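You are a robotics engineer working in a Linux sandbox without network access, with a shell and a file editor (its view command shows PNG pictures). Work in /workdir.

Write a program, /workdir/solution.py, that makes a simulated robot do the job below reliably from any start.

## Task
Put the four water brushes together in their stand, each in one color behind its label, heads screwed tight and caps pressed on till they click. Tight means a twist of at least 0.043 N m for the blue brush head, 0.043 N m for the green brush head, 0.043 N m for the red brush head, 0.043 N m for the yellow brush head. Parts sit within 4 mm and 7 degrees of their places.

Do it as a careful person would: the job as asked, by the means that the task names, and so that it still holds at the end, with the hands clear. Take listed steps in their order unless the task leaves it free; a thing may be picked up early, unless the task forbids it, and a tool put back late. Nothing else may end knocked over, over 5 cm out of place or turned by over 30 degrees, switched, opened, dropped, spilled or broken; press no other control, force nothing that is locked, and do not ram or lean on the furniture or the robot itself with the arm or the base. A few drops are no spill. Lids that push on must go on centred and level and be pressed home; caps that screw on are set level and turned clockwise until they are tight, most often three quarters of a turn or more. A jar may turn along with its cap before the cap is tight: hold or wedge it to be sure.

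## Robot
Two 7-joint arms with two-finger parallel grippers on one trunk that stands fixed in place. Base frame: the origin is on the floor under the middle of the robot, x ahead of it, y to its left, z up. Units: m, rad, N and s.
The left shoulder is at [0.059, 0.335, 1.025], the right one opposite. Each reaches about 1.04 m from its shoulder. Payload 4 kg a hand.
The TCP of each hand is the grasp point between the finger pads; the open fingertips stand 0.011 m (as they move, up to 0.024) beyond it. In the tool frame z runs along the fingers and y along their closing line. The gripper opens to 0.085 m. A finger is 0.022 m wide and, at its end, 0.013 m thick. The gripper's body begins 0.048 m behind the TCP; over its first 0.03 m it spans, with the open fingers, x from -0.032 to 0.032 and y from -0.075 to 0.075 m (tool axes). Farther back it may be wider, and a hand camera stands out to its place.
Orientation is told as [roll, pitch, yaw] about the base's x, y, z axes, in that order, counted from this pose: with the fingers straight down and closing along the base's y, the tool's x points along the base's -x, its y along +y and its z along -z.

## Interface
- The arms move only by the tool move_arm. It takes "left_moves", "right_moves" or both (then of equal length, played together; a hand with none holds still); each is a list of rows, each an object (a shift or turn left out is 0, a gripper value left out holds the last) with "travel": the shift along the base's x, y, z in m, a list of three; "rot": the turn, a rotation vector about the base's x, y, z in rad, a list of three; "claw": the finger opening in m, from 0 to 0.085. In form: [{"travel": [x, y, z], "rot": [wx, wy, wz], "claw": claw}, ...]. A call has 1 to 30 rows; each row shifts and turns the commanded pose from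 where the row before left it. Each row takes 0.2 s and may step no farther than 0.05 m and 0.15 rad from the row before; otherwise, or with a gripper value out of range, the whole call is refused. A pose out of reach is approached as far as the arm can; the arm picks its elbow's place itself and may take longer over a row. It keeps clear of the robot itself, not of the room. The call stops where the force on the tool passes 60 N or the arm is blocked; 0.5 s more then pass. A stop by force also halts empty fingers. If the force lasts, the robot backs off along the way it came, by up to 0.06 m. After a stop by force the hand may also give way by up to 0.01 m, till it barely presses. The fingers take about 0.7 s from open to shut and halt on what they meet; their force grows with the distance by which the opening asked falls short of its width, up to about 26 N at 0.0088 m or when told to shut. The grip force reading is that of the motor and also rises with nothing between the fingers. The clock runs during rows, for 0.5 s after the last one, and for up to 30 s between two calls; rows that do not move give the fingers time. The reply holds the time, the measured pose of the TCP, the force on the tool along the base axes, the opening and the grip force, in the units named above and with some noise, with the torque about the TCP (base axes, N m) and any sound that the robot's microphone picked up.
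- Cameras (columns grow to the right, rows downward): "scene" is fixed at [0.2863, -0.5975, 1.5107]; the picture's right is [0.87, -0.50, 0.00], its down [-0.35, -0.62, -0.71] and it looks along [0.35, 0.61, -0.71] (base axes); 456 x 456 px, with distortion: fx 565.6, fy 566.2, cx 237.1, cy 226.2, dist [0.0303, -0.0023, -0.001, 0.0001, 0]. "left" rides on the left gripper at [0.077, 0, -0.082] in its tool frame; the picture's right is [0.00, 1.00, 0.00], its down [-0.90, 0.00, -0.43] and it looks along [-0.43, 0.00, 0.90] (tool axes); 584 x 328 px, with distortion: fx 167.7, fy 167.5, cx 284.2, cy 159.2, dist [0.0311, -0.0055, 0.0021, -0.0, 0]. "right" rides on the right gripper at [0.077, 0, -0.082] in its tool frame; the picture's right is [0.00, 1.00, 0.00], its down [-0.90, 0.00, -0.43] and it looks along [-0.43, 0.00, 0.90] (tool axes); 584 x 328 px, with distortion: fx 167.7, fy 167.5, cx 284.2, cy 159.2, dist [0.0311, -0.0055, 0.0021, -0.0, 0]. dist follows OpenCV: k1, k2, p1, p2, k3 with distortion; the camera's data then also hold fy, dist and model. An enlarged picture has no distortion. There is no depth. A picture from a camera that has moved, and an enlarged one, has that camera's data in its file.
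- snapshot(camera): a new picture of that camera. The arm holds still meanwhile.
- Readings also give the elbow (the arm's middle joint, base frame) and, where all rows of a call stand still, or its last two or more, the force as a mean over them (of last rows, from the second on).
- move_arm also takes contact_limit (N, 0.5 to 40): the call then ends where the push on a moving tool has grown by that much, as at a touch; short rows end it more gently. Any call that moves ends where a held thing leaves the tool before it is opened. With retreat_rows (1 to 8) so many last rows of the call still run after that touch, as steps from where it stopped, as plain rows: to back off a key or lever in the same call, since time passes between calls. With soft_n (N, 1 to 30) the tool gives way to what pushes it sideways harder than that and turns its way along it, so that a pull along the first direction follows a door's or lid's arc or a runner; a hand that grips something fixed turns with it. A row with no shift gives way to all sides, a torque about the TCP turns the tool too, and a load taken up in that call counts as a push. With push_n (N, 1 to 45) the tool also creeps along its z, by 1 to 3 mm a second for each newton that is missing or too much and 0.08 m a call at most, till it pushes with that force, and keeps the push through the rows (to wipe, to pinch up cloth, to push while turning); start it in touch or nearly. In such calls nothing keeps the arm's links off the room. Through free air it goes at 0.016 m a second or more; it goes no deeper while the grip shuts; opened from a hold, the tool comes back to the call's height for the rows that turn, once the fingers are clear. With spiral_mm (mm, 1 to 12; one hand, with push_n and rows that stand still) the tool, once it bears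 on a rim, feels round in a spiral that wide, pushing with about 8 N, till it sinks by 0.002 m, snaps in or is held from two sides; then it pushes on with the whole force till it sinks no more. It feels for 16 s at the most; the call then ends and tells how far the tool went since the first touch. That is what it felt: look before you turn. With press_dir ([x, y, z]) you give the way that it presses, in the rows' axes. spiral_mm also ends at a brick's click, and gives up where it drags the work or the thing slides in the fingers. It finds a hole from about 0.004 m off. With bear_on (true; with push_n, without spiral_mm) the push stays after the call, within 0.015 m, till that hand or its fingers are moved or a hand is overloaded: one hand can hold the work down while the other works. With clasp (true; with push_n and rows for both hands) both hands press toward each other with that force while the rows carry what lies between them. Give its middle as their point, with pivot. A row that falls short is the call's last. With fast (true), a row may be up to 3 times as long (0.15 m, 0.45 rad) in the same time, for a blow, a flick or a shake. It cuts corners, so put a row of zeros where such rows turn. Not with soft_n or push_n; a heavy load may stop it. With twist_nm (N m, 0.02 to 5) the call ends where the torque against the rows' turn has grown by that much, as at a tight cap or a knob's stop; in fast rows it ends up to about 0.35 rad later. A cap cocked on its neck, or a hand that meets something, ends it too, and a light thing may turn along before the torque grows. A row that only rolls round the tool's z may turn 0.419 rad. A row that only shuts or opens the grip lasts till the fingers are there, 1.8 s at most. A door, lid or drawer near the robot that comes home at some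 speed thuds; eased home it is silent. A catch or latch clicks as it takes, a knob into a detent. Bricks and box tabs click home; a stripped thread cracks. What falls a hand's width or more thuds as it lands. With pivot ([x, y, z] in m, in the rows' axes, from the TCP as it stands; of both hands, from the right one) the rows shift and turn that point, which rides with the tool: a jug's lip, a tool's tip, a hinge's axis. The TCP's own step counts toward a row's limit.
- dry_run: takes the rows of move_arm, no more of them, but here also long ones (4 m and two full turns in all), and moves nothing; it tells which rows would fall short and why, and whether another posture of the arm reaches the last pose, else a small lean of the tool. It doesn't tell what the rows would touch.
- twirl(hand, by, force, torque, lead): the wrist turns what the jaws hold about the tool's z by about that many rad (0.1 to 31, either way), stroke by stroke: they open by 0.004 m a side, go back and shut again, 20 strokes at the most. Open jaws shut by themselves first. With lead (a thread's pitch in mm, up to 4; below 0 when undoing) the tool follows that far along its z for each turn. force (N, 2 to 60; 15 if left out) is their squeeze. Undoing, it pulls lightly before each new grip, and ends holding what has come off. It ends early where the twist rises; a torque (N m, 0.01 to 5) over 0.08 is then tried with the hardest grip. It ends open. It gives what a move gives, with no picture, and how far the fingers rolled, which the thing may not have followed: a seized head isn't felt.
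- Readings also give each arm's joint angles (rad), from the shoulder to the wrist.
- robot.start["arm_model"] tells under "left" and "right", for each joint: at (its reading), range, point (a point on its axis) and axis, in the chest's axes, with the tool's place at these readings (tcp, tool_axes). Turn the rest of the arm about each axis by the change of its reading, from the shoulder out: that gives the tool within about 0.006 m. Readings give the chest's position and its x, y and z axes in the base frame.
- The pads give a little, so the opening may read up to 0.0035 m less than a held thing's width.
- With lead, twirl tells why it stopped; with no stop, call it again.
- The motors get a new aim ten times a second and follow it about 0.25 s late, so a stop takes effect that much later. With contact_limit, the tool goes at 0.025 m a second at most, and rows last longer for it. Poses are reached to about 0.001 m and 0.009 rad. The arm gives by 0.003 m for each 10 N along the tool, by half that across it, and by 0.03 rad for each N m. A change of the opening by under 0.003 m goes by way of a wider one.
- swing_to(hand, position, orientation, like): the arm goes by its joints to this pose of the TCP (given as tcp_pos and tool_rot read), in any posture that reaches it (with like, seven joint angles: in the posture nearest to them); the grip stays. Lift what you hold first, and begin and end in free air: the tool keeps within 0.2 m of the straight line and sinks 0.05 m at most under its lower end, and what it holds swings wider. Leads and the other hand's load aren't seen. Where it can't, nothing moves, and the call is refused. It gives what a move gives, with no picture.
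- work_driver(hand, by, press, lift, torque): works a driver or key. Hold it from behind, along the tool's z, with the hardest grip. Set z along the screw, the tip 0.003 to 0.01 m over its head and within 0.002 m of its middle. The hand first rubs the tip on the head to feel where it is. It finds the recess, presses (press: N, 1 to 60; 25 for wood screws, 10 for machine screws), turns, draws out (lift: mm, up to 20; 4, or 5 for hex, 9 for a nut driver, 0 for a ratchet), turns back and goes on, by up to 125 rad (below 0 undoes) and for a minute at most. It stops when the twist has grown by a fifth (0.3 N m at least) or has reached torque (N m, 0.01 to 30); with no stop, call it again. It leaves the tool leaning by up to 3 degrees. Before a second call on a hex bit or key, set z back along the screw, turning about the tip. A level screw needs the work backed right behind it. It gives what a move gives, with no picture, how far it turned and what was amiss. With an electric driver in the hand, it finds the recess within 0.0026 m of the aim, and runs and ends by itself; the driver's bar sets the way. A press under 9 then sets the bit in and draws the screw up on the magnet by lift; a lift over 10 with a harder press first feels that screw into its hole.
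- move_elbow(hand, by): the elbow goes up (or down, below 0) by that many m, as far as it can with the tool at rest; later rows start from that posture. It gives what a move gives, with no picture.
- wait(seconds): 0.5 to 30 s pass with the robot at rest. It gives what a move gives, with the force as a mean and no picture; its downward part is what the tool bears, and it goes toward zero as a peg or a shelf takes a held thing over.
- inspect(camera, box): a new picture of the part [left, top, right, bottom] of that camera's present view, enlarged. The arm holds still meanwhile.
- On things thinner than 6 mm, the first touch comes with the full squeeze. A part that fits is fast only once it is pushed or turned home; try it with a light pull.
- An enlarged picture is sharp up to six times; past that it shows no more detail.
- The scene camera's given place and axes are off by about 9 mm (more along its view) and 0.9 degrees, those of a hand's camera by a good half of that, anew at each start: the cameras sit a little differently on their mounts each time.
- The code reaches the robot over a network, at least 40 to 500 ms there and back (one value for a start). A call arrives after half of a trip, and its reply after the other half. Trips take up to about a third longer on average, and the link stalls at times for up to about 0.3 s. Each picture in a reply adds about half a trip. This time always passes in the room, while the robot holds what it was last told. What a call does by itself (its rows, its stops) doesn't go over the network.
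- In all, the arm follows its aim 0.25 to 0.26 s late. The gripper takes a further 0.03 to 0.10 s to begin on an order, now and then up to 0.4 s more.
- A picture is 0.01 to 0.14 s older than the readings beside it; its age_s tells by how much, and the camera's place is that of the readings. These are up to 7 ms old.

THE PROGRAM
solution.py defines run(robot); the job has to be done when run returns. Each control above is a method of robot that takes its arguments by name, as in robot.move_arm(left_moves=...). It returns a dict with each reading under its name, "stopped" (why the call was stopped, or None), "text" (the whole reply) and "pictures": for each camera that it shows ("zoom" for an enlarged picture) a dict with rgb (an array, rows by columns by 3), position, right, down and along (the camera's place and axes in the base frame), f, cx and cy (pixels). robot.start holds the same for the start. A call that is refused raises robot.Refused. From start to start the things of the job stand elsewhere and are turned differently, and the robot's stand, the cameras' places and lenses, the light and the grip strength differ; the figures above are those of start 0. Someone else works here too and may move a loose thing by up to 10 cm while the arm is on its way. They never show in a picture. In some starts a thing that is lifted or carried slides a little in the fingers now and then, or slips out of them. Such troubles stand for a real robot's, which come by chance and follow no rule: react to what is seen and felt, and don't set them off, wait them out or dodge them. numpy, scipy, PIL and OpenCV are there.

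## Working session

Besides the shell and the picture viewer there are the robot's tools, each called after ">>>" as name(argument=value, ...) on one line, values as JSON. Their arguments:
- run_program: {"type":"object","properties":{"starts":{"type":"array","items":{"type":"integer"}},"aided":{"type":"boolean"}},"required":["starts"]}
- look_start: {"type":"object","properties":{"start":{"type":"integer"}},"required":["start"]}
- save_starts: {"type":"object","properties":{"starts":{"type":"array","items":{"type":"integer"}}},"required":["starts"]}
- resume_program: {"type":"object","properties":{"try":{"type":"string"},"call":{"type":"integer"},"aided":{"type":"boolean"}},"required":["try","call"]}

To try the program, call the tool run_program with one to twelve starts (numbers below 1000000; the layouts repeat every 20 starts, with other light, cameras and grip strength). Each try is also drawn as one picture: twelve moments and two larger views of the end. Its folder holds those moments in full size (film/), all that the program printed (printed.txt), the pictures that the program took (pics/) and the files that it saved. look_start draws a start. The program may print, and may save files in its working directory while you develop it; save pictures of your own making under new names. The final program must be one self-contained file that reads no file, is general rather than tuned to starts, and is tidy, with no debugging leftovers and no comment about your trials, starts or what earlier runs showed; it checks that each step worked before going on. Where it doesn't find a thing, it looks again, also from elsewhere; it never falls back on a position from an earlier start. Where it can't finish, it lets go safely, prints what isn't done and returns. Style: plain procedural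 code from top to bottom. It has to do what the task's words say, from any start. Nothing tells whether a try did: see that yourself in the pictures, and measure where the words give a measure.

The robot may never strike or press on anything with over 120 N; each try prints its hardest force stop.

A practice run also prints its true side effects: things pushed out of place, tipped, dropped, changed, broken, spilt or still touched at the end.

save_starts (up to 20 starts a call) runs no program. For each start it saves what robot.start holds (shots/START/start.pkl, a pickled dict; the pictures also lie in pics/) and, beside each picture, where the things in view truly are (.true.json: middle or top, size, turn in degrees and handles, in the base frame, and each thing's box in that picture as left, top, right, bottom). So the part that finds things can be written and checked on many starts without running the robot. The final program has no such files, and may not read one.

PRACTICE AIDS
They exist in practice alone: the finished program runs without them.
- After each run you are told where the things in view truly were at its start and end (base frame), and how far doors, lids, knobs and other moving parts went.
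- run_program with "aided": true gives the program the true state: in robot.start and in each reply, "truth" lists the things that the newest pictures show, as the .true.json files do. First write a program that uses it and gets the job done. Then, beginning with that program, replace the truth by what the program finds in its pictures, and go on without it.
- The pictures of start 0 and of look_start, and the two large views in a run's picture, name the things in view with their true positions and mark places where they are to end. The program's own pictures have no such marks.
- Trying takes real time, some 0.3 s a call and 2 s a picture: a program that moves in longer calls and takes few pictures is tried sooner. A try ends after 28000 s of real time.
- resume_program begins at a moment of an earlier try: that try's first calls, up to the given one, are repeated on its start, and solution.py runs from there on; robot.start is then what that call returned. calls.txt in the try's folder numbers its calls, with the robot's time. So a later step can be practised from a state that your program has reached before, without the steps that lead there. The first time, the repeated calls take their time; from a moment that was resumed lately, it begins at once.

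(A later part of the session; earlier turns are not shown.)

```bash
cd /workdir && sed -n 1,747p src/d_task.py
```

```text
# ---------------------------------------------------------------- finding the parts

def hand_near(point):
    return "left" if point[1] > SCENE["stand"][0][1] else "right"


def middle_of(part):
    return place(part["pose"], COLOUR_MIDDLE[part["kind"]] * UP)


def stands(pose):
    return pose[1][2, 2] > 0.5


def lying(bearing):
    """The rotation of a part that lies level with its upper end toward the bearing."""
    return turn(UP, bearing + 90) @ turn(AHEAD, 90)


def end_agreement(view, kind, colour, pose):
    """How well a picture shows what tells a part's ends apart: its neck, its ferrule or its ring."""
    pieces = body(kind) if kind == "cap" else body(kind, SHAFT[kind] + 2 * MM)[1:]
    return agreement(view, colour, pieces, pose, 1 if kind == "barrel" else 2)


def rank_of(views, kind, colour, pose):
    """How well the views show a part at this pose, and the same with extra weight on its ends."""
    score = np.mean([agreement(view, colour, body(kind), pose) for view in views])
    return score, score + 0.3 * np.mean([end_agreement(view, kind, colour, pose) for view in views])


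def end_for_end(kind, pose):
    return compose(pose, (SHAFT[kind] * UP, turn(ACROSS, 180)))


def fit_part(views, kind, colour, pose, slope=0):
    """Fits a standing or lying part, and sets it onto the table, a board or the stand if it is about that high.

    A lying part may be propped up at one end by about so many degrees.
    """
    pieces = body(kind)
    jobs = [(view, colour, pieces) for view in views]
    middle = place(pose, COLOUR_MIDDLE[kind] * UP)
    ray = unit(middle - eye(views[0])[0])
    spins = np.array([10 * UP, slope * np.cross(UP, pose[1][:, 2])]) * (not stands(pose))
    pose = fit_pose(jobs, pose, [3 * MM * AHEAD, 3 * MM * ACROSS, 15 * MM * ray], spins, 4 * MM, middle)
    foot = place(pose, pieces[0][1])[:, 2].min() - SCENE["table"]
    level = min((0, BOARD, RESTS if kind == "barrel" else 0, STAND_HEIGHT), key=lambda height: abs(height - foot))
    floats = abs(level - foot) > 4 * MM and foot > 0
    if not floats and not slope:
        pose = shifted(pose, ray * (level - foot) / ray[2])
        pose = fit_pose(jobs, pose, [MM * AHEAD, MM * ACROSS], spins[0] / 4, MM)
    if not floats:
        foot = BOARD if level == RESTS else level
    score, rank = np.subtract(rank_of(views, kind, colour, pose), 0.1 * (floats or slope > 0))
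    return {"kind": kind, "colour": colour, "pose": pose, "floor": SCENE["table"] + foot, "score": score, "rank": rank}


def fit_either_way(views, kind, colour, pose):
    """Fits a part; a lying one is also tried with its ends swapped and with one end propped up."""
    guesses = [(pose, 0)] if stands(pose) else itertools.product((pose, end_for_end(kind, pose)), (0, 10))
    return max((fit_part(views, kind, colour, *guess) for guess in guesses), key=lambda part: part["rank"])


def explain_patch(view, colour, middle, bearing, image):
    """The part, standing or lying, that explains a patch of colour best."""
    painted = view["paint"][colour] > 0.5
    rotations = [np.eye(3)] + [lying(bearing + extra) for extra in range(0, 360, 30)]
    guesses = []
    for kind, rotation in itertools.product(KINDS[STACKED[colour]:], rotations):
        height = SCENE["table"] + BOARD + max(COLOUR_MIDDLE[kind] * rotation[2, 2], WIDTH[kind] / 2)
        point = on_level(view, project(view, middle), height)
        guesses.append((kind, (point - COLOUR_MIDDLE[kind] * rotation[:, 2], rotation)))

    def overlap(guess):
        covered = draw(view, body(guess[0]), guess[1]) == 1
        return (covered & painted).sum() / (covered | image).sum()

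    likely = sorted(guesses, key=overlap)[-5:]
    best = max((fit_part([view], kind, colour, pose) for kind, pose in likely), key=lambda part: part["rank"])
    refitted = best if best["score"] > 0.6 else fit_either_way([view], best["kind"], colour, best["pose"])
    return refitted if refitted["score"] > 0.6 else best


def level_distance(a, b):
    return np.linalg.norm((a - b)[:2])


def spot_parts(view, centre, radius):
    """Replaces what is known of the loose parts around a point by what a picture shows there."""
    found, explained = [], np.zeros_like(view["glare"])
    for colour in COLOURS:
        taken = project(view, place(SCENE["stand"], [(SCENE["slots"][colour], y, MM) for y in (LABEL_Y, HOLE_Y)]))
        patches = blobs(view, colour, SCENE["table"] + 0.022, 3.5 * MM) if STACKED[colour] < 3 else []
        for middle, length, bearing, image in sorted(patches, key=lambda patch: -patch[3].sum()):
            if (level_distance(middle, centre) < radius + 0.012 and 0.012 < length < 0.13
                    and not mask_at(image, taken).any() and explained[image].mean() < 0.3):
                part = explain_patch(view, colour, middle, bearing, image)
                if part["score"] > 0.3:
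                    found.append(part)
                    explained |= draw(view, body(part["kind"]), part["pose"]) % 3 > 0
    LOOSE[:] = found + [part for part in LOOSE if level_distance(middle_of(part), centre) > radius
                        and all(level_distance(middle_of(part), middle_of(new)) > 0.018 for new in found)]
    return found


def likeliest(name, parts):
    """Those of the parts that have the wanted colour, first the ones that look most like the wanted kind."""
    kind, colour = name
    return sorted((part for part in parts if part["colour"] == colour),
                  key=lambda part: -part["score"] - 0.3 * (part["kind"] == kind) - (part["kind"] == kind == "barrel"))


def make_room(hand, point):
    if level_distance(tool_pose(OTHER[hand])[0], point) < 0.22:
        park(OTHER[hand])


def open_bearings(point, preferred):
    """Bearings to look at a point of the table from; those that lead across the stand come last."""
    def across(bearing):
        return (abs(place(inverse(SCENE["stand"]), point + 0.035 * direction(bearing))[:2]) < STAND_HALF + 0.005).all()

    return sorted(range(0, 360, 12), key=lambda bearing: (across(bearing), abs(wrap(bearing - preferred))))[:8]


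def survey(hand, point, bearing=180):
    """Looks over the table around a point and gives the parts that show there."""
    point = np.array([*point[:2], SCENE["table"] + BOARD])
    make_room(hand, point)
    rim = np.array([direction(angle) for angle in range(0, 360, 45)])
    if not look(hand, [point, point, *point + 0.1 * rim], open_bearings(point, bearing), 50, 0.29):
        return []
    return spot_parts(picture(hand, [*point + 0.17 * rim, *point + 0.14 * rim + 0.05 * UP], 0.0), point, 0.18)


def examine(name, point, attempt):
    """Looks closely around a point; gives the hand, its view and the wanted part if that is there."""
    either = abs(point[1] - SCENE["stand"][0][1]) < 0.15
    hand = OTHER[hand_near(point)] if either and attempt % 3 == 2 else hand_near(point)
    make_room(hand, point)
    bearings = open_bearings(point, 180 + 50 * wrap(attempt, 3))
    if not look(hand, [point, point, *point + 0.035 * CORNERS], bearings, 50, 0.18):
        return None
    for guess in likeliest(name, spot_parts(picture(hand, [point], 0.095), point, 0.08)):
        view = picture(hand, [middle_of(guess)], LENGTH[name[0]] / 2 + 0.025)
        for part in likeliest(name, spot_parts(view, middle_of(guess), 0.02)):
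            if part["kind"] == name[0] and part["score"] > 0.55:
                return hand, view, part
    return None


def find_part(name, attempt):
    """Looks for a loose part where it was last seen, then around there, then all over the table."""
    known = [middle_of(part) for part in likeliest(name, LOOSE)[:1]]
    offsets = [(-0.04, 0, 0), (0.075, 0, 0)]
    offsets += [(x, side * y, 0) for x, y in ((0, 0.3), (0.2, 0.34), (0, 0.52)) for side in (-1, 1)]
    elsewhere = sorted(SCENE["stand"][0] + offsets, key=lambda point: sum(level_distance(point, k) for k in known))
    if known and (found := examine(name, known[0], attempt)):
        return found
    examined = []
    for point in known + elsewhere if SCENE["missed"].count(name) < 4 else ():
        for guess in likeliest(name, survey(hand_near(point), point, 180 + 40 * wrap(attempt, 3)))[:3]:
            if all(level_distance(middle_of(guess), old) > 0.02 for old in examined):
                examined.append(middle_of(guess))
                if found := examine(name, middle_of(guess), attempt):
                    return found
    SCENE["missed"].append(name)
    raise Setback("it is not to be seen")


# ---------------------------------------------------------------- choosing a grip and picking up

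def holding(kind, yaw, tilt):
    """The tool's pose in the frame of a part that it holds with the lower end free."""
    rotation = attitude(yaw, tilt)
    tool = (-rotation @ PADS, rotation)
    return shifted(tool, (FREE_END[kind] - lowest(tool, hand_boxes(WIDTH[kind])[:2])) * UP)


def tool_for(point, grip, yaw):
    """The tool's pose in which the part in it is upright with its bottom at the point."""
    rotation = turn(UP, yaw - yaw_of(grip[1].T)) @ grip[1].T
    return point - rotation @ grip[0], rotation


def is_steep(grip):
    """Whether the tool leans so far from the part's axis that it cannot work round it."""
    return grip[1][2, 2] > -0.75


def crowding(hand, tool):
    """The angle by which the wrist is off the direction that leaves most room for the other hand."""
    return abs(wrap(azimuth(wrist_of(tool) - tool[0]) - 180 + 60 * SIDE[hand]))


def yaws_at_stand(hand, kind, colour, grip, spare=0):
    """The yaws in which the hand can put a part into its place: a clockwise run to screw in, or else the best one.

    So many degrees of each joint, and so many millimetres around the hand, are kept spare.
    """
    boxes, balls = hand_boxes(WIDTH[kind] + GAP), obstacles(colour)
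    row = azimuth(SCENE["stand"][1][:, 0])
    runs = [[]]
    for yaw in row + np.arange(450, -270, -180 if kind == "barrel" else -10):
        before, home, over = (tool_for(socket(colour, SEAT[kind] + height)[0], grip, angle)
                              for angle, height in ((yaw + 10 * (kind != "barrel"), 0), (yaw, 0), (yaw, WITHDRAWAL)))
        room = min(clearance(home, boxes, balls), lowest(home, boxes) - SCENE["table"] - 9 * MM)
        if room > (3 + spare) * MM and in_reach(hand, before, home, over, spare=spare):
            runs[-1].append(yaw)
        elif runs[-1]:
            runs.append([])
    if is_steep(grip) or kind == "barrel":
        inner = [yaw for run in runs for yaw in (run if kind == "barrel" else run[1:-1])]
        return sorted(inner, key=lambda yaw: round(crowding(hand, tool_for(0 * UP, grip, yaw))))[:1]
    run = max(runs, key=len)
    spare = max(0, len(run) - 20 if kind == "head" else len(run) - 1)
    return run[spare // 2:len(run) - (spare + 1) // 2]


def placing_cost(hand, kind, colour, tilt):
    """How awkward it is to put a part into its place with this tilt of the tool."""
    grip = inverse(holding(kind, 90, tilt))
    yaws = yaws_at_stand(hand, kind, colour, grip, spare=2)
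    if not yaws:
        return np.inf
    tool = tool_for(socket(colour, SEAT[kind])[0], grip, yaws[0])
    cost = abs(tilt) / 25 + max(0, 25 - posture(hand, tool)[4]) / 15
    if kind != "barrel" and is_steep(grip):
        return cost + 5 + crowding(hand, tool) / 40
    return cost + (min(20 / len(yaws), 5) if kind == "head" else 0)


def peg_risk(view, part, tool):
    """From 0 to 1: how much it looks as if a peg stood where the fingers go."""
    if part["kind"] == "barrel" or lowest(tool, hand_boxes(0.03)) > part["floor"] + 0.016:
        return 0.0
    tips = place(tool, 0.02 * UP)
    ground = (np.array([*tips[:2], part["floor"]]), turn(UP, yaw_of(tool[1])))
    spots = [[(x, side * y, z) for z in (0.004, 0.007, 0.01)]
             for x in np.linspace(-0.013, 0.013, 11) for y in np.linspace(0.008, 0.03, 9) for side in (-1, 1)]
    suspect = np.where(draw(view, body(part["kind"]), part["pose"]) % 3 > 0, 0.2, view["wood"])
    return mask_at(suspect, project(view, place(ground, spots)).reshape(-1, 2)).reshape(-1, 3).min(axis=1).max()


def square_grips(hand, part):
    """Tool poses with the jaws square to a part as (cost, tool); makeshift ones only serve to lay it elsewhere."""
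    kind, standing = part["kind"], stands(part["pose"])
    boxes = hand_boxes(WIDTH[kind])
    for tilt in TILTS + [120, -120, 135, -135]:
        yaws = [yaw for yaw in (range(0, 360, 10) if standing and kind != "barrel" else (90, 270))
                if (part["pose"][1] @ attitude(yaw, tilt))[2, 2] < -0.65]
        placing = placing_cost(hand, kind, part["colour"], tilt) if yaws and tilt in TILTS else np.inf
        for yaw in yaws:
            rotation = attitude(yaw, tilt)
            choices = [(min(placing, MAKESHIFT - 1), holding(kind, yaw, tilt))] if placing < np.inf else []
            for share in () if standing else np.linspace(-0.1, 1.1, 9):
                cost = MAKESHIFT + 2 * abs(share - 0.5) + abs(abs(tilt) - 90) / 45
                choices.append((cost, (share * SHAFT[kind] * UP - rotation @ PADS, rotation)))
            for cost, tool in choices:
                tool = compose(part["pose"], tool)
                tool = shifted(tool, max(0, part["floor"] + 1.5 * MM - lowest(tool, boxes[:2])) * UP)
                if lowest(tool, boxes[4:]) > part["floor"] + 0.014:
                    yield cost, tool


def choose_grip(hand, part, view=None, tried=()):
    """The part with the best way to pick it up, or None. Jaws that come askew turn a lying part square."""
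    kind, balls, now = part["kind"], obstacles(part), posture(hand, tool_pose(hand))
    skews = (0,) if stands(part["pose"]) else (0, 20, -20) if kind == "head" else (0, 20, -20, 40, -40)
    least, best = np.inf, None
    for awkwardness, square in sorted(square_grips(hand, part), key=lambda grip: grip[0]):
        pads = place(square, PADS)
        for skew in skews:
            tool = (pads + turn(UP, skew) @ (square[0] - pads), turn(UP, skew) @ square[1])
            cost = max(awkwardness, MAKESHIFT * (abs(skew) > 20)) + abs(skew) / 8
            if cost > least or not in_reach(hand, tool, shifted(tool, WITHDRAWAL * UP)):
                continue
            opening = WIDTH[kind] + GAP + (abs(skew) / 40) ** 2 * 18 * MM
            room, joints = clearance(tool, hand_boxes(opening), balls), posture(hand, tool)
            likeness = sum(max(0, 1 - np.linalg.norm(pads - place(old, PADS)) / 0.02)
                           * (tool[1][:, 1] @ old[1][:, 1]) ** 2 for old in tried)
            pegs = peg_risk(view, part, tool) if view else 0
            cost += ((max(0, 0.008 - room) / 0.003) ** 2 + 12 * likeness + 6 * pegs
                     + max(0, 25 - joints[4]) / 15 + abs(joints - now).max() / 300)
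            if room > -0.004 and cost < least:
                least, best = cost, dict(part, tool=tool, opening=opening, grip=compose(inverse(square), part["pose"]),
                                         makeshift=awkwardness >= MAKESHIFT or abs(skew) > 20,
< truncated lines 292-419 >
...colour, SEAT[kind])[0][2] if score > 0.45 else np.nan


def count_parts(view, colour):
    most = min([KINDS.index(part["kind"]) for part in LOAD.values() if part and part["colour"] == colour] + [3])
    return next((count for count in range(most, 0, -1) if locate([view], KINDS[count - 1], colour)[1] > 0.45), 0)


def stack_points(colour, kind):
    """Where a part is held over its place, what it goes onto, its top, and the ends of the labels near it."""
    heights = (MOUTH[kind] + HOVER, max(SEAT[kind] - 0.01, MOUTH["barrel"] + HOVER),
               max(MOUTH[kind] + HOVER + 0.025, SEAT[kind] + LENGTH[kind]))
    slots = [slot for slot in SLOTS if abs(slot - SCENE["slots"][colour]) < 0.07]
    labels = place(SCENE["stand"], [(slot + end, LABEL_Y, 0) for slot in slots for end in (-LABEL[0], LABEL[0])])
    return [*(socket(colour, height)[0] for height in heights), *labels]


def check_stack(hand, colour, aside=0):
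    """Looks at a colour's hole from the front and counts its parts; a surprise needs a second look to be believed."""
    counts = [STACKED[colour]]
    for extra in (0, 25, -25, 12, -12):
        points = stack_points(colour, KINDS[min(STACKED[colour], 2)])
        bearings = 180 - SIDE[hand] * (25 - extra) + aside + np.array([0, 12, -12, 24, -24, 40, -40])
        if not look(hand, points, bearings, 26, 0.19):
            continue
        view = picture(hand, points, 0.01)
        if not fit_stand([view], 6 * MM):
            find_stand(hand)
            continue
        counts.append(count_parts(view, colour))
        if counts[-1] in counts[:-1]:
            STACKED[colour] = counts[-1]
            DONE.difference_update((kind, colour) for kind in KINDS[counts[-1]:])
            return view
    raise Setback("the stand is not to be made out")


def watch(hand, kind, colour, grip, yaws, attempt):
    """Brings the other hand's camera to where it sees a part between this hand's fingers."""
    watcher, off_jaws = OTHER[hand], 30 if kind == "head" else 0
    bearings = sorted(180 - SIDE[watcher] * np.arange(25, 110, 10),
                      key=lambda bearing: abs(abs(wrap(bearing - yaws[0] - 90, 180)) - off_jaws))
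    reserved = [tool_for(socket(colour, height)[0], grip, yaw) for yaw in yaws[::3] + yaws[-1:]
                for height in (MOUTH[kind] + HOVER, SEAT[kind], SEAT[kind] + WITHDRAWAL)]
    elevation = 16 if kind == "barrel" else 11
    if not look(watcher, stack_points(colour, kind), np.roll(bearings, -2 * attempt), elevation, 0.19, reserved):
        raise Setback(f"the {watcher} camera finds no place to watch from")


def watch_picture(hand, kind, colour):
    return picture(OTHER[hand], stack_points(colour, kind), 0.014)


# ---------------------------------------------------------------- putting a part in its place

def fit_held(views, kind, colour, pose, tool):
    """Fits a part that may have slid and tipped between the pads."""
    return fit_pose([(view, colour, body(kind)) for view in views], pose, (tool[1] * [3, 0.2, 3]).T * MM,
                    6 * tool[1][:, 1], 5 * MM, place(tool, PADS))


def measure_grip(hand, side_view):
    """Finds how the part lies between the pads, from the side and from the hand itself.

    A barrel would also go into its hole neck first, so its ends are checked again.
    """
    part, tool = LOAD[hand], tool_pose(hand)
    kind, colour, pose = part["kind"], part["colour"], compose(tool, part["grip"])
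    views = [side_view, picture(hand, place(pose, [0 * UP, SHAFT[kind] * UP]), 0.016)]
    pose = fit_held(views, kind, colour, pose, tool)
    score, rank = rank_of(views, kind, colour, pose)
    if kind == "barrel":
        swapped = fit_held(views, kind, colour, end_for_end(kind, pose), tool)
        if rank_of(views, kind, colour, swapped)[1] > max(rank + 0.03, 0.3):
            part.update(grip=compose(inverse(tool), swapped), pose=end_for_end(kind, part["pose"]), makeshift=True)
            raise Setback("it is held by the wrong end")
    if score < 0.3:
        raise Setback("it is not to be made out between the fingers")
    part["grip"] = compose(inverse(tool), pose)


def aim(hand, first_view, attempt):
    """Brings the part in the hand just over its place; gives the yaws to work in."""
    part = LOAD[hand]
    kind, colour, first_attempt = part["kind"], part["colour"], part.setdefault("held since", attempt)
    for _ in range(3):
        yaws = yaws_at_stand(hand, kind, colour, part["grip"])
        if part["makeshift"] or not yaws or attempt > first_attempt + 2:
            raise Setback("it was laid down for a better grip" if put_down(hand) else "it finds no place to rest")
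        watch(hand, kind, colour, part["grip"], yaws, attempt)
        if not travel(hand, tool_for(socket(colour, MOUTH[kind] + HOVER)[0], part["grip"], yaws[0])):
            raise Setback(f"the {hand} hand finds no way to the stand")
        views = [first_view, watch_picture(hand, kind, colour)]
        if not fit_stand(views, 2 * MM) and kind == "barrel":
            raise Setback("the stand has shifted")
        expected = place(tool_pose(hand), part["grip"][0])
        measure_grip(hand, views[1])
        if np.linalg.norm(place(tool_pose(hand), part["grip"][0]) - expected) < 3 * MM:
            break
    mouth = socket(colour, MOUTH[kind])[0]
    if kind != "barrel":
        below = KINDS[KINDS.index(kind) - 1]
        pose, score = locate(views, below, colour)
        if score < 0.4:
            raise Setback(f"the {below} is not to be made out")
        mouth = place(pose, (MOUTH[kind] - SEAT[below]) * UP)
    move_to(hand, tool_for(mouth + 3 * MM * UP, part["grip"], yaws[0]), 0.01, may_stop=True, contact_limit=4)
    settle(hand, tool_for(mouth + 2 * MM * UP, part["grip"], yaws[0]), 0.55 * MM)
    return yaws


def held_bottom(hand):
    return place(tool_pose(hand), LOAD[hand]["grip"][0])


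def press(hand, force, rows, **options):
    return play(hand, [{}] * rows, may_stop=True, push_n=force, press_dir=[0, 0, -1], **options)


def enter(hand):
    """Lowers the part in the hand until it is caught in its place, or else lifts it again."""
    kind, colour = LOAD[hand]["kind"], LOAD[hand]["colour"]
    mouth = socket(colour, MOUTH[kind])[0]

    def caught():
        return mouth[2] - held_bottom(hand)[2] > CAUGHT[kind]

    if kind != "head":
        move_by(hand, (SEAT[kind] - MOUTH[kind] + 4 * MM) * UP, 0.004, may_stop=True, contact_limit=4)
    if not caught():
        press(hand, 4, 10)
    if not caught():
        press(hand, 8, 2, spiral_mm=3)
    if not caught():
        sunk = tool_pose(hand)
        move_by(hand, (mouth[2] + HOVER - held_bottom(hand)[2]) * UP, 0.005)
        # A head that takes its barrel along is on the thread after all.
        if not (kind == "head" and height_in_stand(watch_picture(hand, kind, colour), "barrel", colour) > HOVER / 2):
            raise Setback("it did not go into its place")
        move_to(hand, sunk, 0.004, may_stop=True, contact_limit=4)


def take_hold(hand, kind, colour, first_view, attempt):
    """Grips a part that is in its place but not yet home; gives the yaws to work in."""
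    tilt = min(TILTS, key=lambda tilt: placing_cost(hand, kind, colour, tilt))
    grip = inverse(holding(kind, 90, tilt))
    yaws = yaws_at_stand(hand, kind, colour, grip)
    if not yaws:
        raise Setback(f"the {hand} hand does not reach it")
    watch(hand, kind, colour, grip, yaws, attempt)
    views = [first_view, watch_picture(hand, kind, colour)]
    fit_stand(views, 2 * MM)
    pose = locate(views, kind, colour)[0]
    part = {"kind": kind, "colour": colour, "pose": pose, "grip": grip, "makeshift": False,
            "tool": tool_for(pose[0], grip, yaws[0]), "opening": WIDTH[kind] + GAP}
    hover_over(hand, part["tool"], part["opening"])
    close_on(hand, part)
    return yaws


def swivel(hand, centre, degrees, step, **options):
    """Turns the tool about the vertical through a point; tells whether that was stopped."""
    count = int(abs(degrees) / step) + 1
    rows = [{"rot": [0, 0, np.radians(degrees) / count]}] * count
    return play(hand, rows, may_stop=True, pivot=(centre - tool_pose(hand)[0]).tolist(), **options)["stopped"]


def twist(hand, centre, count):
    """The mean torque on the tool about the vertical through a point."""
    replies = [call("wait", seconds=0.5) for _ in range(count)]
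    arm = tool_pose(hand)[0] - centre
    return np.mean([reply[hand + "_wrist_torque"][2] + np.cross(arm, reply[hand + "_mean force"])[2]
                    for reply in replies])


def snug(hand):
    """Turns the head on in small steps, then the whole brush square again; gives the torque that was reached."""
    centre = held_bottom(hand)
    for _ in range(12):
        if (torque := twist(hand, centre, 2)) > 2.3 * TIGHT and (torque := twist(hand, centre, 5)) > 2.1 * TIGHT:
            break
        swivel(hand, centre, -2, 3)
    else:
        torque = twist(hand, centre, 6)
    swivel(hand, centre, PLAY + 1 + np.clip(torque, 0, 0.18) / SPRING, 3)
    return torque


def screw(hand, yaws):
    """Turns the head clockwise, stroke by stroke, until it is tight; one that jams high up is turned back."""
    part, stroke = LOAD[hand], yaws[0] - yaws[-1]
    axis, seat = held_bottom(hand), socket(part["colour"], SEAT["head"])[0][2]
    if stroke < 30:
        raise Setback("it needs another grip to be turned")
    for _ in range(int(2000 / stroke) + 1):
        stopped = swivel(hand, held_bottom(hand), -stroke, 8.4, twist_nm=2 * TIGHT, push_n=2.5, press_dir=[0, 0, -1])
        axis[2] = max(held_bottom(hand)[2], seat)
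        if not stopped:
            set_opening(hand, WIDTH["head"] + GAP)
        elif axis[2] < seat + 2.5 * MM:
            torque = snug(hand)
            set_opening(hand, WIDTH["head"] + GAP)
            if torque - twist(hand, axis, 6) > 1.6 * TIGHT:
                return
        swivel(hand, axis, (yaws[0] - yaw_of(tool_pose(hand)[1]) + 90) % 360 - 90, 22, fast=True)
        settle(hand, tool_for(axis, part["grip"], yaws[0]), 0.8 * MM)
        set_opening(hand, 0.0)
        LOAD[hand] = part
    raise Setback("it does not get tight")


def press_home(hand):
    """Presses a cap on until it clicks, or a barrel to the floor of its hole; one that stays high is drawn out."""
    kind, colour = LOAD[hand]["kind"], LOAD[hand]["colour"]
    for force in (5, 6, 6, 7) if kind == "barrel" else (7, 12, 18):
        heard = press(hand, force, 7)["text"]
        height = held_bottom(hand)[2] - socket(colour, SEAT[kind])[0][2]
        if "snap" in heard or "click" in heard or kind == "barrel" and height < 3 * MM:
            return
    if kind == "barrel":
        move_by(hand, (MOUTH[kind] + HOVER - height) * UP, 0.005)
        STACKED[colour] = 0
    if height > MM:
        raise Setback("it does not go home")


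def check_home(hand, kind, colour):
    """Looks whether a part that was let go stays in its place."""
    view = watch_picture(hand, kind, colour)
    fit_stand([view], 3 * MM)
    if not (height_in_stand(view, kind, colour) < 6 * MM
            or height_in_stand(check_stack(hand, colour), kind, colour) < 6 * MM):
        raise Setback("it does not look home")


def mount(kind, colour, attempt):
    """Puts a part into its place, fastens it, and looks whether it is home."""
    name, level = (kind, colour), KINDS.index(kind)
    points = [middle_of(part) for part in likeliest(name, LOOSE)] + [socket(colour)[0]]
    hand = next((side for side in SIDE if LOAD[side]), hand_near(points[0]))
    view = check_stack(OTHER[hand] if LOAD[hand] else hand, colour, 15 * wrap(attempt, 3))
    if STACKED[colour] < level:
        raise Setback("the part under it is missing")
    if STACKED[colour] == level:
        hand = hand if LOAD[hand] else fetch(name, attempt)
        yaws = aim(hand, view, attempt)
        enter(hand)
        STACKED[colour] += 1
    else:
        yaws = take_hold(hand, kind, colour, view, attempt)
    try:
        if kind == "head":
            screw(hand, yaws)
        else:
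            press_home(hand)
    finally:
        if STACKED[colour] > level:
            let_go(hand, WIDTH[kind] + GAP)
    check_home(hand, kind, colour)
    DONE.add(name)


# ---------------------------------------------------------------- the whole job

def begin(robot):
    ROBOT["link"] = robot
    READINGS.update(robot.start)
    SCENE.update({"table": USUAL_TABLE, "tried grips": [], "missed": []})
    STACKED.update(dict.fromkeys(COLOURS, 0))
    for hand in SIDE:
        shoulder = robot.start["arm_model"][hand]["point"][1]
        ROBOT[hand + " shoulder"] = robot.start["chest position"] + shoulder @ np.array(robot.start["chest axes"])
        MOUNT[hand], LOAD[hand] = np.zeros(7), None


def get_bearings():
    """Finds the stand, calibrates both cameras on its labels and looks over the parts on either side."""
    for hand in SIDE:
        set_opening(hand, WIDTH["barrel"] + GAP)
    park("right")
    find_stand("left")
    for hand in SIDE:
        calibrate(hand)
        point = SCENE["stand"][0] + 0.3 * SIDE[hand] * ACROSS
        SCENE[hand + " board"] = np.mean([point] + [middle_of(part) for part in survey(hand, point)], axis=0)
    SCENE["leaflet"] = leaflet_at((SCENE["left board"] + SCENE["right board"]) / 2 + 0.135 * AHEAD)
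    SCENE["first places"] = obstacles()


def complete(kind, colour):
    """Tries to get one part home, and leaves the hands empty."""
    below = [(lower, colour) for lower in KINDS[:KINDS.index(kind)]]
    for attempt in range(10):
        if (kind, colour) not in DONE and DONE.issuperset(below):
            try:
                mount(kind, colour, attempt)
            except (Setback, ROBOT["link"].Refused) as setback:
                print(f"{colour} {kind}: {setback}")
    for hand in SIDE:
        empty(hand)


def assemble():
    """Mounts all parts, the farthest hole first, looks the brushes over, and makes up once for what is missing."""
    order = sorted(COLOURS, key=lambda colour: -socket(colour)[0][1])
    for _ in range(2):
        for kind in KINDS:
            for colour in reversed(order) if kind == "barrel" else order:
                complete(kind, colour)
        for colour in reversed(order):
            check_stack("right", colour)
        if len(DONE) == len(KINDS) * len(COLOURS):
            return


def run(robot):
    begin(robot)
    try:
        get_bearings()
        assemble()
    except (Setback, robot.Refused) as setback:
        print(f"Stopping: {setback}")
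    for hand in SIDE:
        try:
            empty(hand)
            park(hand)
        except (Setback, robot.Refused) as setback:
            print(f"The {hand} hand stays where it is: {setback}")
    missing = [f"{colour} {kind}" for kind in KINDS for colour in COLOURS if (kind, colour) not in DONE]
    print("Not done: " + ", ".join(missing) if missing else "All four brushes are together.")
```

```bash
cd /workdir && ls runs/035_start209 && head -c 1500 runs/035_start209/calls.txt && echo ... && cat runs/035_start209/printed.txt | head
```

```text
calls.txt
film
film.png
pics
printed.txt
solution.py
1 1.3 s move_arm
2 2.8 s move_arm
3 4.4 s swing_to
4 6.0 s swing_to
5 7.7 s swing_to
6 9.3 s swing_to
7 11.0 s swing_to
8 17.3 s swing_to
9 18.7 s swing_to
10 20.2 s swing_to
11 21.6 s swing_to
12 24.5 s swing_to
13 25.8 s wait
14 26.0 s inspect
15 29.9 s swing_to
16 31.2 s wait
17 31.5 s inspect
18 34.7 s swing_to
19 37.7 s swing_to
20 38.9 s wait
21 39.1 s inspect
22 45.9 s swing_to
23 52.5 s swing_to
24 53.7 s wait
25 54.0 s inspect
26 57.7 s swing_to
27 61.0 s swing_to
28 62.3 s wait
29 62.6 s inspect
30 66.5 s swing_to
31 67.7 s wait
32 68.0 s inspect
33 70.1 s swing_to
34 71.4 s wait
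35 71.6 s inspect
36 75.2 s swing_to
37 78.7 s swing_to
38 79.9 s wait
39 80.2 s inspect
40 83.7 s move_arm
41 87.9 s swing_to
42 92.2 s swing_to
43 93.5 s wait
44 93.8 s inspect
45 97.8 s swing_to
46 100.3 s swing_to
47 101.6 s wait
48 101.8 s inspect
49 104.7 s swing_to
50 107.5 s swing_to
51 108.8 s wait
52 109.1 s inspect
53 115.2 s swing_to
54 121.2 s swing_to
55 122.5 s wait
56 122.7 s inspect
57 125.8 s swing_to
58 128.7 s swing_to
59 129.9 s wait
60 130.2 s inspect
61 134.3 s swing_to
62 135.6 s wait
63 135.8 s inspect
64 138.1 s swing_to
65 139.4 s wait
66 139.6 s inspect
67 147.1 s swing_to
68 148.5 s wait
69 148.8 s inspect
70 155.0 s swing_to
71 158.5 s swing_to
72 161.9 s swing_to
73 163.2 s wait
74 163.5 s inspect
75 166.6 s swing_to
76 168.9 s swing_to
77 170.2 s wait
78 170.5 s inspect
79 172.2 s wait
80 172.4 s inspect
81 173.9 s move_arm
82 177.1 s swing_to
83 180.3 s swin...
blue head: it does not get tight
All four brushes are together.
```

View /workdir/runs/035_start209/film.png

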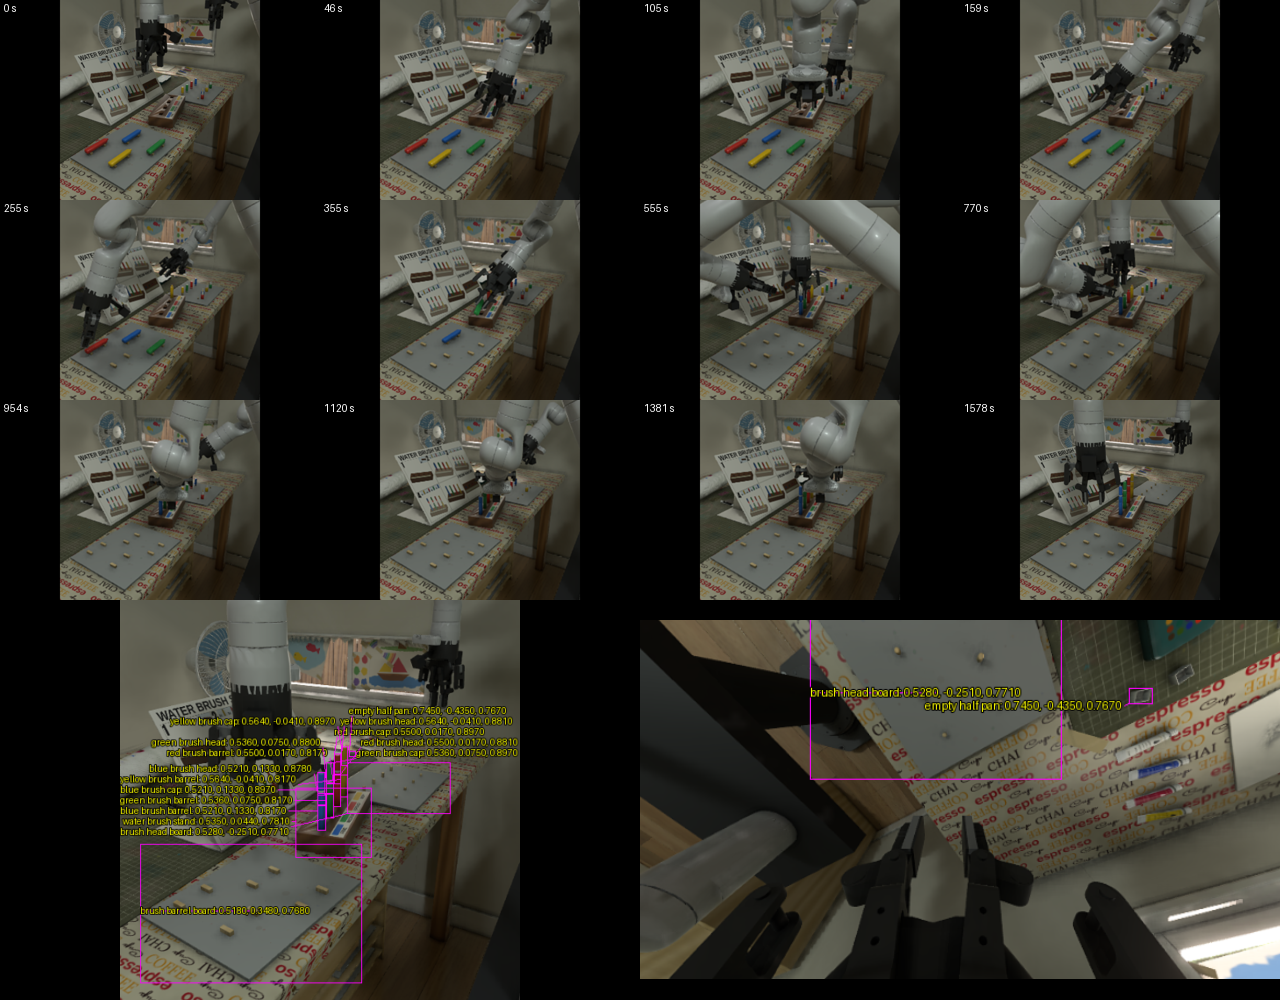

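```bash
cd /workdir && awk '$2>470 && $2<860' runs/035_start209/calls.txt | tr '\n' ';' | sed 's/ s move_arm/m/g; s/ s swing_to/S/g; s/ s wait/w/g; s/ s inspect/I/g'; echo; ls runs/035_start209/pics | wc -l; ls runs/035_start209/pics | head -5; cat src/dev.py
```

```text
237 471.6S;238 474.9S;239 476.5m;240 480.3S;241 484.2S;242 488.0S;243 489.3m;244 490.6w;245 490.8I;246 494.4S;247 495.6w;248 495.9I;249 498.1w;250 498.4I;251 501.7m;252 505.3S;253 508.9S;254 510.4m;255 511.7w;256 511.9I;257 515.2m;258 516.3m;259 517.3m;260 518.6m;261 520.2m;262 527.0S;263 528.9m;264 532.2S;265 535.7S;266 539.4S;267 540.6m;268 541.8w;269 542.1I;270 543.7w;271 544.0I;272 545.7m;273 546.6m;274 549.4m;275 555.1m;276 556.3m;277 560.0m;278 560.9m;279 561.9m;280 563.2m;281 568.9m;282 570.0m;283 574.0m;284 574.9m;285 576.3m;286 581.9m;287 583.3m;288 587.3m;289 588.3m;290 589.7m;291 595.4m;292 596.5m;293 600.5m;294 601.5m;295 602.4m;296 603.8m;297 609.4m;298 610.6m;299 614.6m;300 615.5m;301 616.9m;302 622.0m;303 625.2m;304 626.2m;305 631.6m;306 635.0m;307 636.0m;308 637.0m;309 638.0m;310 639.0m;311 644.2m;312 647.5m;313 648.4m;314 649.4m;315 650.4m;316 651.4m;317 652.3m;318 653.3m;319 658.6m;320 662.0m;321 662.9m;322 663.9m;323 664.9m;324 666.0m;325 667.0m;326 672.4m;327 675.7m;328 676.6m;329 677.6m;330 678.6m;331 679.5m;332 684.7m;333 688.0m;334 689.1m;335 690.0m;336 691.0m;337 692.0m;338 693.0m;339 693.9m;340 695.5m;341 696.9m;342 698.9S;343 700.4S;344 701.9S;345 703.5S;346 705.9S;347 708.3S;348 709.6w;349 709.9I;350 713.7S;351 714.9w;352 715.2I;353 716.6m;354 719.2S;355 721.7S;356 724.6m;357 725.6m;358 726.6m;359 727.6m;360 728.6m;361 729.6m;362 730.9m;363 736.3m;364 737.6w;365 738.9w;366 739.9m;367 741.1w;368 742.4w;369 743.4m;370 744.6w;371 745.9w;372 747.1w;373 748.4w;374 749.6w;375 750.9w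;376 752.2w;377 753.7m;378 754.9m;379 756.1w;380 757.4w;381 758.6w;382 759.9w;383 761.2w;384 762.5w;385 763.5m;386 765.1m;387 766.3w;388 766.6I;389 768.2m;390 769.8S;391 771.3S;392 775.1S;393 778.8S;394 780.1w;395 780.3I;396 784.2S;397 785.5w;398 785.7I;399 787.7w;400 788.0I;401 790.5m;402 794.0S;403 797.6S;404 798.5m;405 799.8w;406 800.1I;407 803.3m;408 804.6m;409 806.2m;410 809.6S;411 811.5m;412 815.5S;413 819.8S;414 824.1S;415 825.4m;416 826.6w;417 826.9I;418 828.5w;419 828.8I;420 830.3m;421 831.3m;422 832.3m;423 833.2m;424 834.2m;425 837.0m;426 842.7m;427 844.1m;428 848.0m;429 849.0m;430 850.0m;431 851.4m;432 857.0m;433 858.2m;
222
000_left.json
000_left.png
000_right.json
000_right.png
000_scene.json


# ======================= dev harness (not in the final program)
import pickle, time, traceback, copy, os
np.set_printoptions(precision=4,suppress=True,linewidth=220)
TRUTH={}; DEV={'n':0,'calls':0}; LOG=open('log.txt','w')
_print=print
def print(*a,**k):
    _print('[%6.1f]'%READINGS.get('time',0),*a,**k); _print('[%6.1f]'%READINGS.get('time',0),'>>',*a,file=LOG,flush=True)
def log(*a): _print('[%6.1f]'%READINGS.get('time',0),*a,file=LOG,flush=True)
_call=call
def call(control,**kw):
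    DEV['calls']+=1
    try: r=_call(control,**kw)
    except Exception as e: log(DEV['calls'],control,'RAISED',repr(e),READINGS.get('stopped'),np.degrees(kw.get('like',0)).round()); raise
    for t in r.get('truth',[]) or []: TRUTH[t['name']]=t
    h='left' if 'left_moves' in kw else 'right' if 'right_moves' in kw else kw.get('hand') or kw.get('camera') or DEV.get('h','right')
    DEV['h']=h
    extra=[l for l in r.get('text','').split('\n') if not l.startswith(('left_','right_','chest','time','stopped in')) and 'joints allow' not in l]
    opts={k:(np.round(v,4).tolist() if k=='pivot' else v) for k,v in kw.items() if not k.endswith('_moves') and k not in('hand','position','orientation','like','press_dir')}
    who=[f.name for f in traceback.extract_stack()[:-1] if f.name not in('call','play','move_to','move_by','<genexpr>','<listcomp>','g')][-2:]
    if control in('dry_run','inspect'):
        if control=='inspect' or 'fall short' in r['text']: log(DEV['calls'],control,who,h,opts,str(extra)[:400] if control=='dry_run' else '')
    else:
        p,R=tool_pose(h)
        log(DEV['calls'],control,who,h,len(kw.get(h+'_moves',[])),opts,'p',p,'yaw %.0f tilt %.0f'%(yaw_of(R),np.degrees(np.arcsin(-R[2,0]))),'F',r[h+'_wrist_force'],'M',r[h+'_wrist_torque'],'w',r[h+'_width'],'j',np.round(r[h+'_joint angles'],1).tolist(),('STOP '+r['stopped'][:150]) if r['stopped'] else '',str(extra)[:300] if extra else '')
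    return r
_make_view=make_view
def make_view(hand,shot,hands):
    v=_make_view(hand,shot,hands); DEV['n']+=1; v['id']=DEV['n']
    who=[f.name for f in traceback.extract_stack()[:-1] if f.name not in('picture','watch_picture','<genexpr>','<listcomp>','g')][-1]
    name='v%03d_%s_%s'%(DEV['n'],who,hand); log('   VIEW',name,'skew',_mm(v['told'][0]-shot['position']))
    d=dict(hand=hand,shot={k:x for k,x in shot.items() if k!='rgb'},hands=hands,truth=dict(TRUTH),tools={h:tool_pose(h) for h in SIDE},
           state=dict(MOUNT=MOUNT,SCENE=SCENE,LOOSE=LOOSE,STACKED=STACKED,LOAD=LOAD,DONE=DONE),time=READINGS['time'],calls=DEV['calls'])
    pickle.dump(d,open(name+'.pkl','wb')); cv2.imwrite(name+'.png',shot['rgb'][...,::-1])
    return v
def _hook(name,after):
    f=globals()[name]
    def g(*a,**k):
        t=time.process_time(); r=f(*a,**k)
        try: log('   #',name,'(%.1fs)'%(time.process_time()-t),after(r,*a,**k))
        except Exception as e: log('   # hook error',name,repr(e))
        return r
    g.__name__=name; globals()[name]=g
def _mm(v): return (1000*np.asarray(v)).round(1).tolist()
def _tru(kind,colour):
    t=TRUTH.get(f'{colour} brush {kind}'); return t and (t['centre'],t['foot_top_z'],t['tilt'],t['yaw'])
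def _lean(p): return np.degrees(p[1][:2,2]).round(1).tolist()
def _parts(r,view,centre,radius):
    return 'r %.3f'%radius+''.join('\n        %s %s mid %s axis %s floor %.1f score %.2f true %s'%(p['kind'],p['colour'],_mm(place(p['pose'],LENGTH[p['kind']]/2*UP)),p['pose'][1][:,2].round(2).tolist(),1000*(p['floor']-SCENE['table']),p['score'],_tru(p['kind'],p['colour'])) for p in r)
_hook('spot_parts',_parts)
_hook('fit_stand',lambda r,views,reach:(bool(r),[round(float(stand_agreement(v,SCENE["stand"])),2) for v in views],_mm(SCENE['stand'][0]),round(float(azimuth(SCENE['stand'][1][:,0])),2),TRUTH.get('water brush stand',{}).get('centre'),TRUTH.get('water brush stand',{}).get('yaw')))
_hook('calibrate',lambda r,h:(h,_mm(MOUNT[h]),_mm(SCENE['stand'][0]),round(float(azimuth(SCENE['stand'][1][:,0])),2),list(SCENE['slots'])))
_hook('locate',lambda r,views,kind,colour:(kind,colour,len(views),'rel',_mm(place(inverse(socket(colour,SEAT[kind])),place(r[0],(.03*UP if kind=='barrel' else 0*UP)))-(.03*UP if kind=='barrel' else 0)),'lean',_lean(r[0]),'score %.2f'%r[1]))
_hook('choose_grip',lambda r,h,part,view=None,tried=():(h,'tried',len(tried),r and (_mm(place(r['tool'],PADS)),'yaw',round(yaw_of(r['tool'][1])),'tilt',round(np.degrees(np.arcsin(-r['tool'][1][2,0]))),'at',_mm(place(inverse(r['grip']),PADS)[2]),'open',_mm(r['opening']),'makeshift',bool(r['makeshift']),'peg',view and float(peg_risk(view,part,r['tool'])),'room',_mm(clearance(r['tool'],hand_boxes(r['opening']),obstacles(part))))))
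_hook('colour_share',lambda r,view,bodies,pose:(len(bodies),round(float(r),2)))
_hook('fit_either_way',lambda r,views,kind,colour,pose:('shift',_mm(r['pose'][0]-pose[0]),_parts([r],0,0,0)[16:]))
_hook('put_down',lambda r,h:_parts(LOOSE[-1:],0,0,0)[16:])
_pic=picture
def picture(*a):
    DEV['last']=_pic(*a); return DEV['last']
_mg=measure_grip
def measure_grip(hand,view):
    part=LOAD[hand]; g=part['grip']
    try: _mg(hand,view)
    finally:
        n=part['grip']; pose=compose(tool_pose(hand),n)
        log('   # measure_grip',part['kind'],part['colour'],'shift',_mm(n[0]-g[0]),'turn %.1f'%np.degrees(rotvec(n[1]@g[1].T)[1]),'score %.2f %.2f'%tuple(agreement(v,part['colour'],body(part['kind']),pose) for v in (view,DEV['last'])),'bottom',_mm(pose[0]),'true',_tru(part['kind'],part['colour']))
def _rel(h): return _mm(held_bottom(h)-socket(LOAD[h]['colour'],MOUTH[LOAD[h]['kind']])[0])
_hook('aim',lambda r,h,v,n:('mouth',0,'bottom-mouth',_rel(h),'yaws',round(r[0]),round(r[-1])))
_hook('enter',lambda r,h:_rel(h))
_hook('press',lambda r,h,*a,**k:_mm(held_bottom(h)-socket(LOAD[h]['colour'],SEAT[LOAD[h]['kind']])[0]))
_hook('swivel',lambda r,h,*a,**k:LOAD[h] and _mm(held_bottom(h)-socket(LOAD[h]['colour'],SEAT['head'])[0]))
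_hook('twist',lambda r,h,c,n:(round(r,3),n))
_mount=mount
class Abort(BaseException): pass
def mount(kind,colour,attempt):
    if attempt>=DEV.get('limit',99): raise Abort('too many setbacks')
    log('=== MOUNT',kind,colour,attempt); _mount(kind,colour,attempt); log('=== OK',kind,colour,_tru(kind,colour))
_run=run
def run(robot):
    for t in robot.start.get('truth',[]) or []: TRUTH[t['name']]=t
    try: _run(robot)
    except Abort as e: print('ABORT',e)
    finally: log('cpu',time.process_time())
DEV['limit']=99
```

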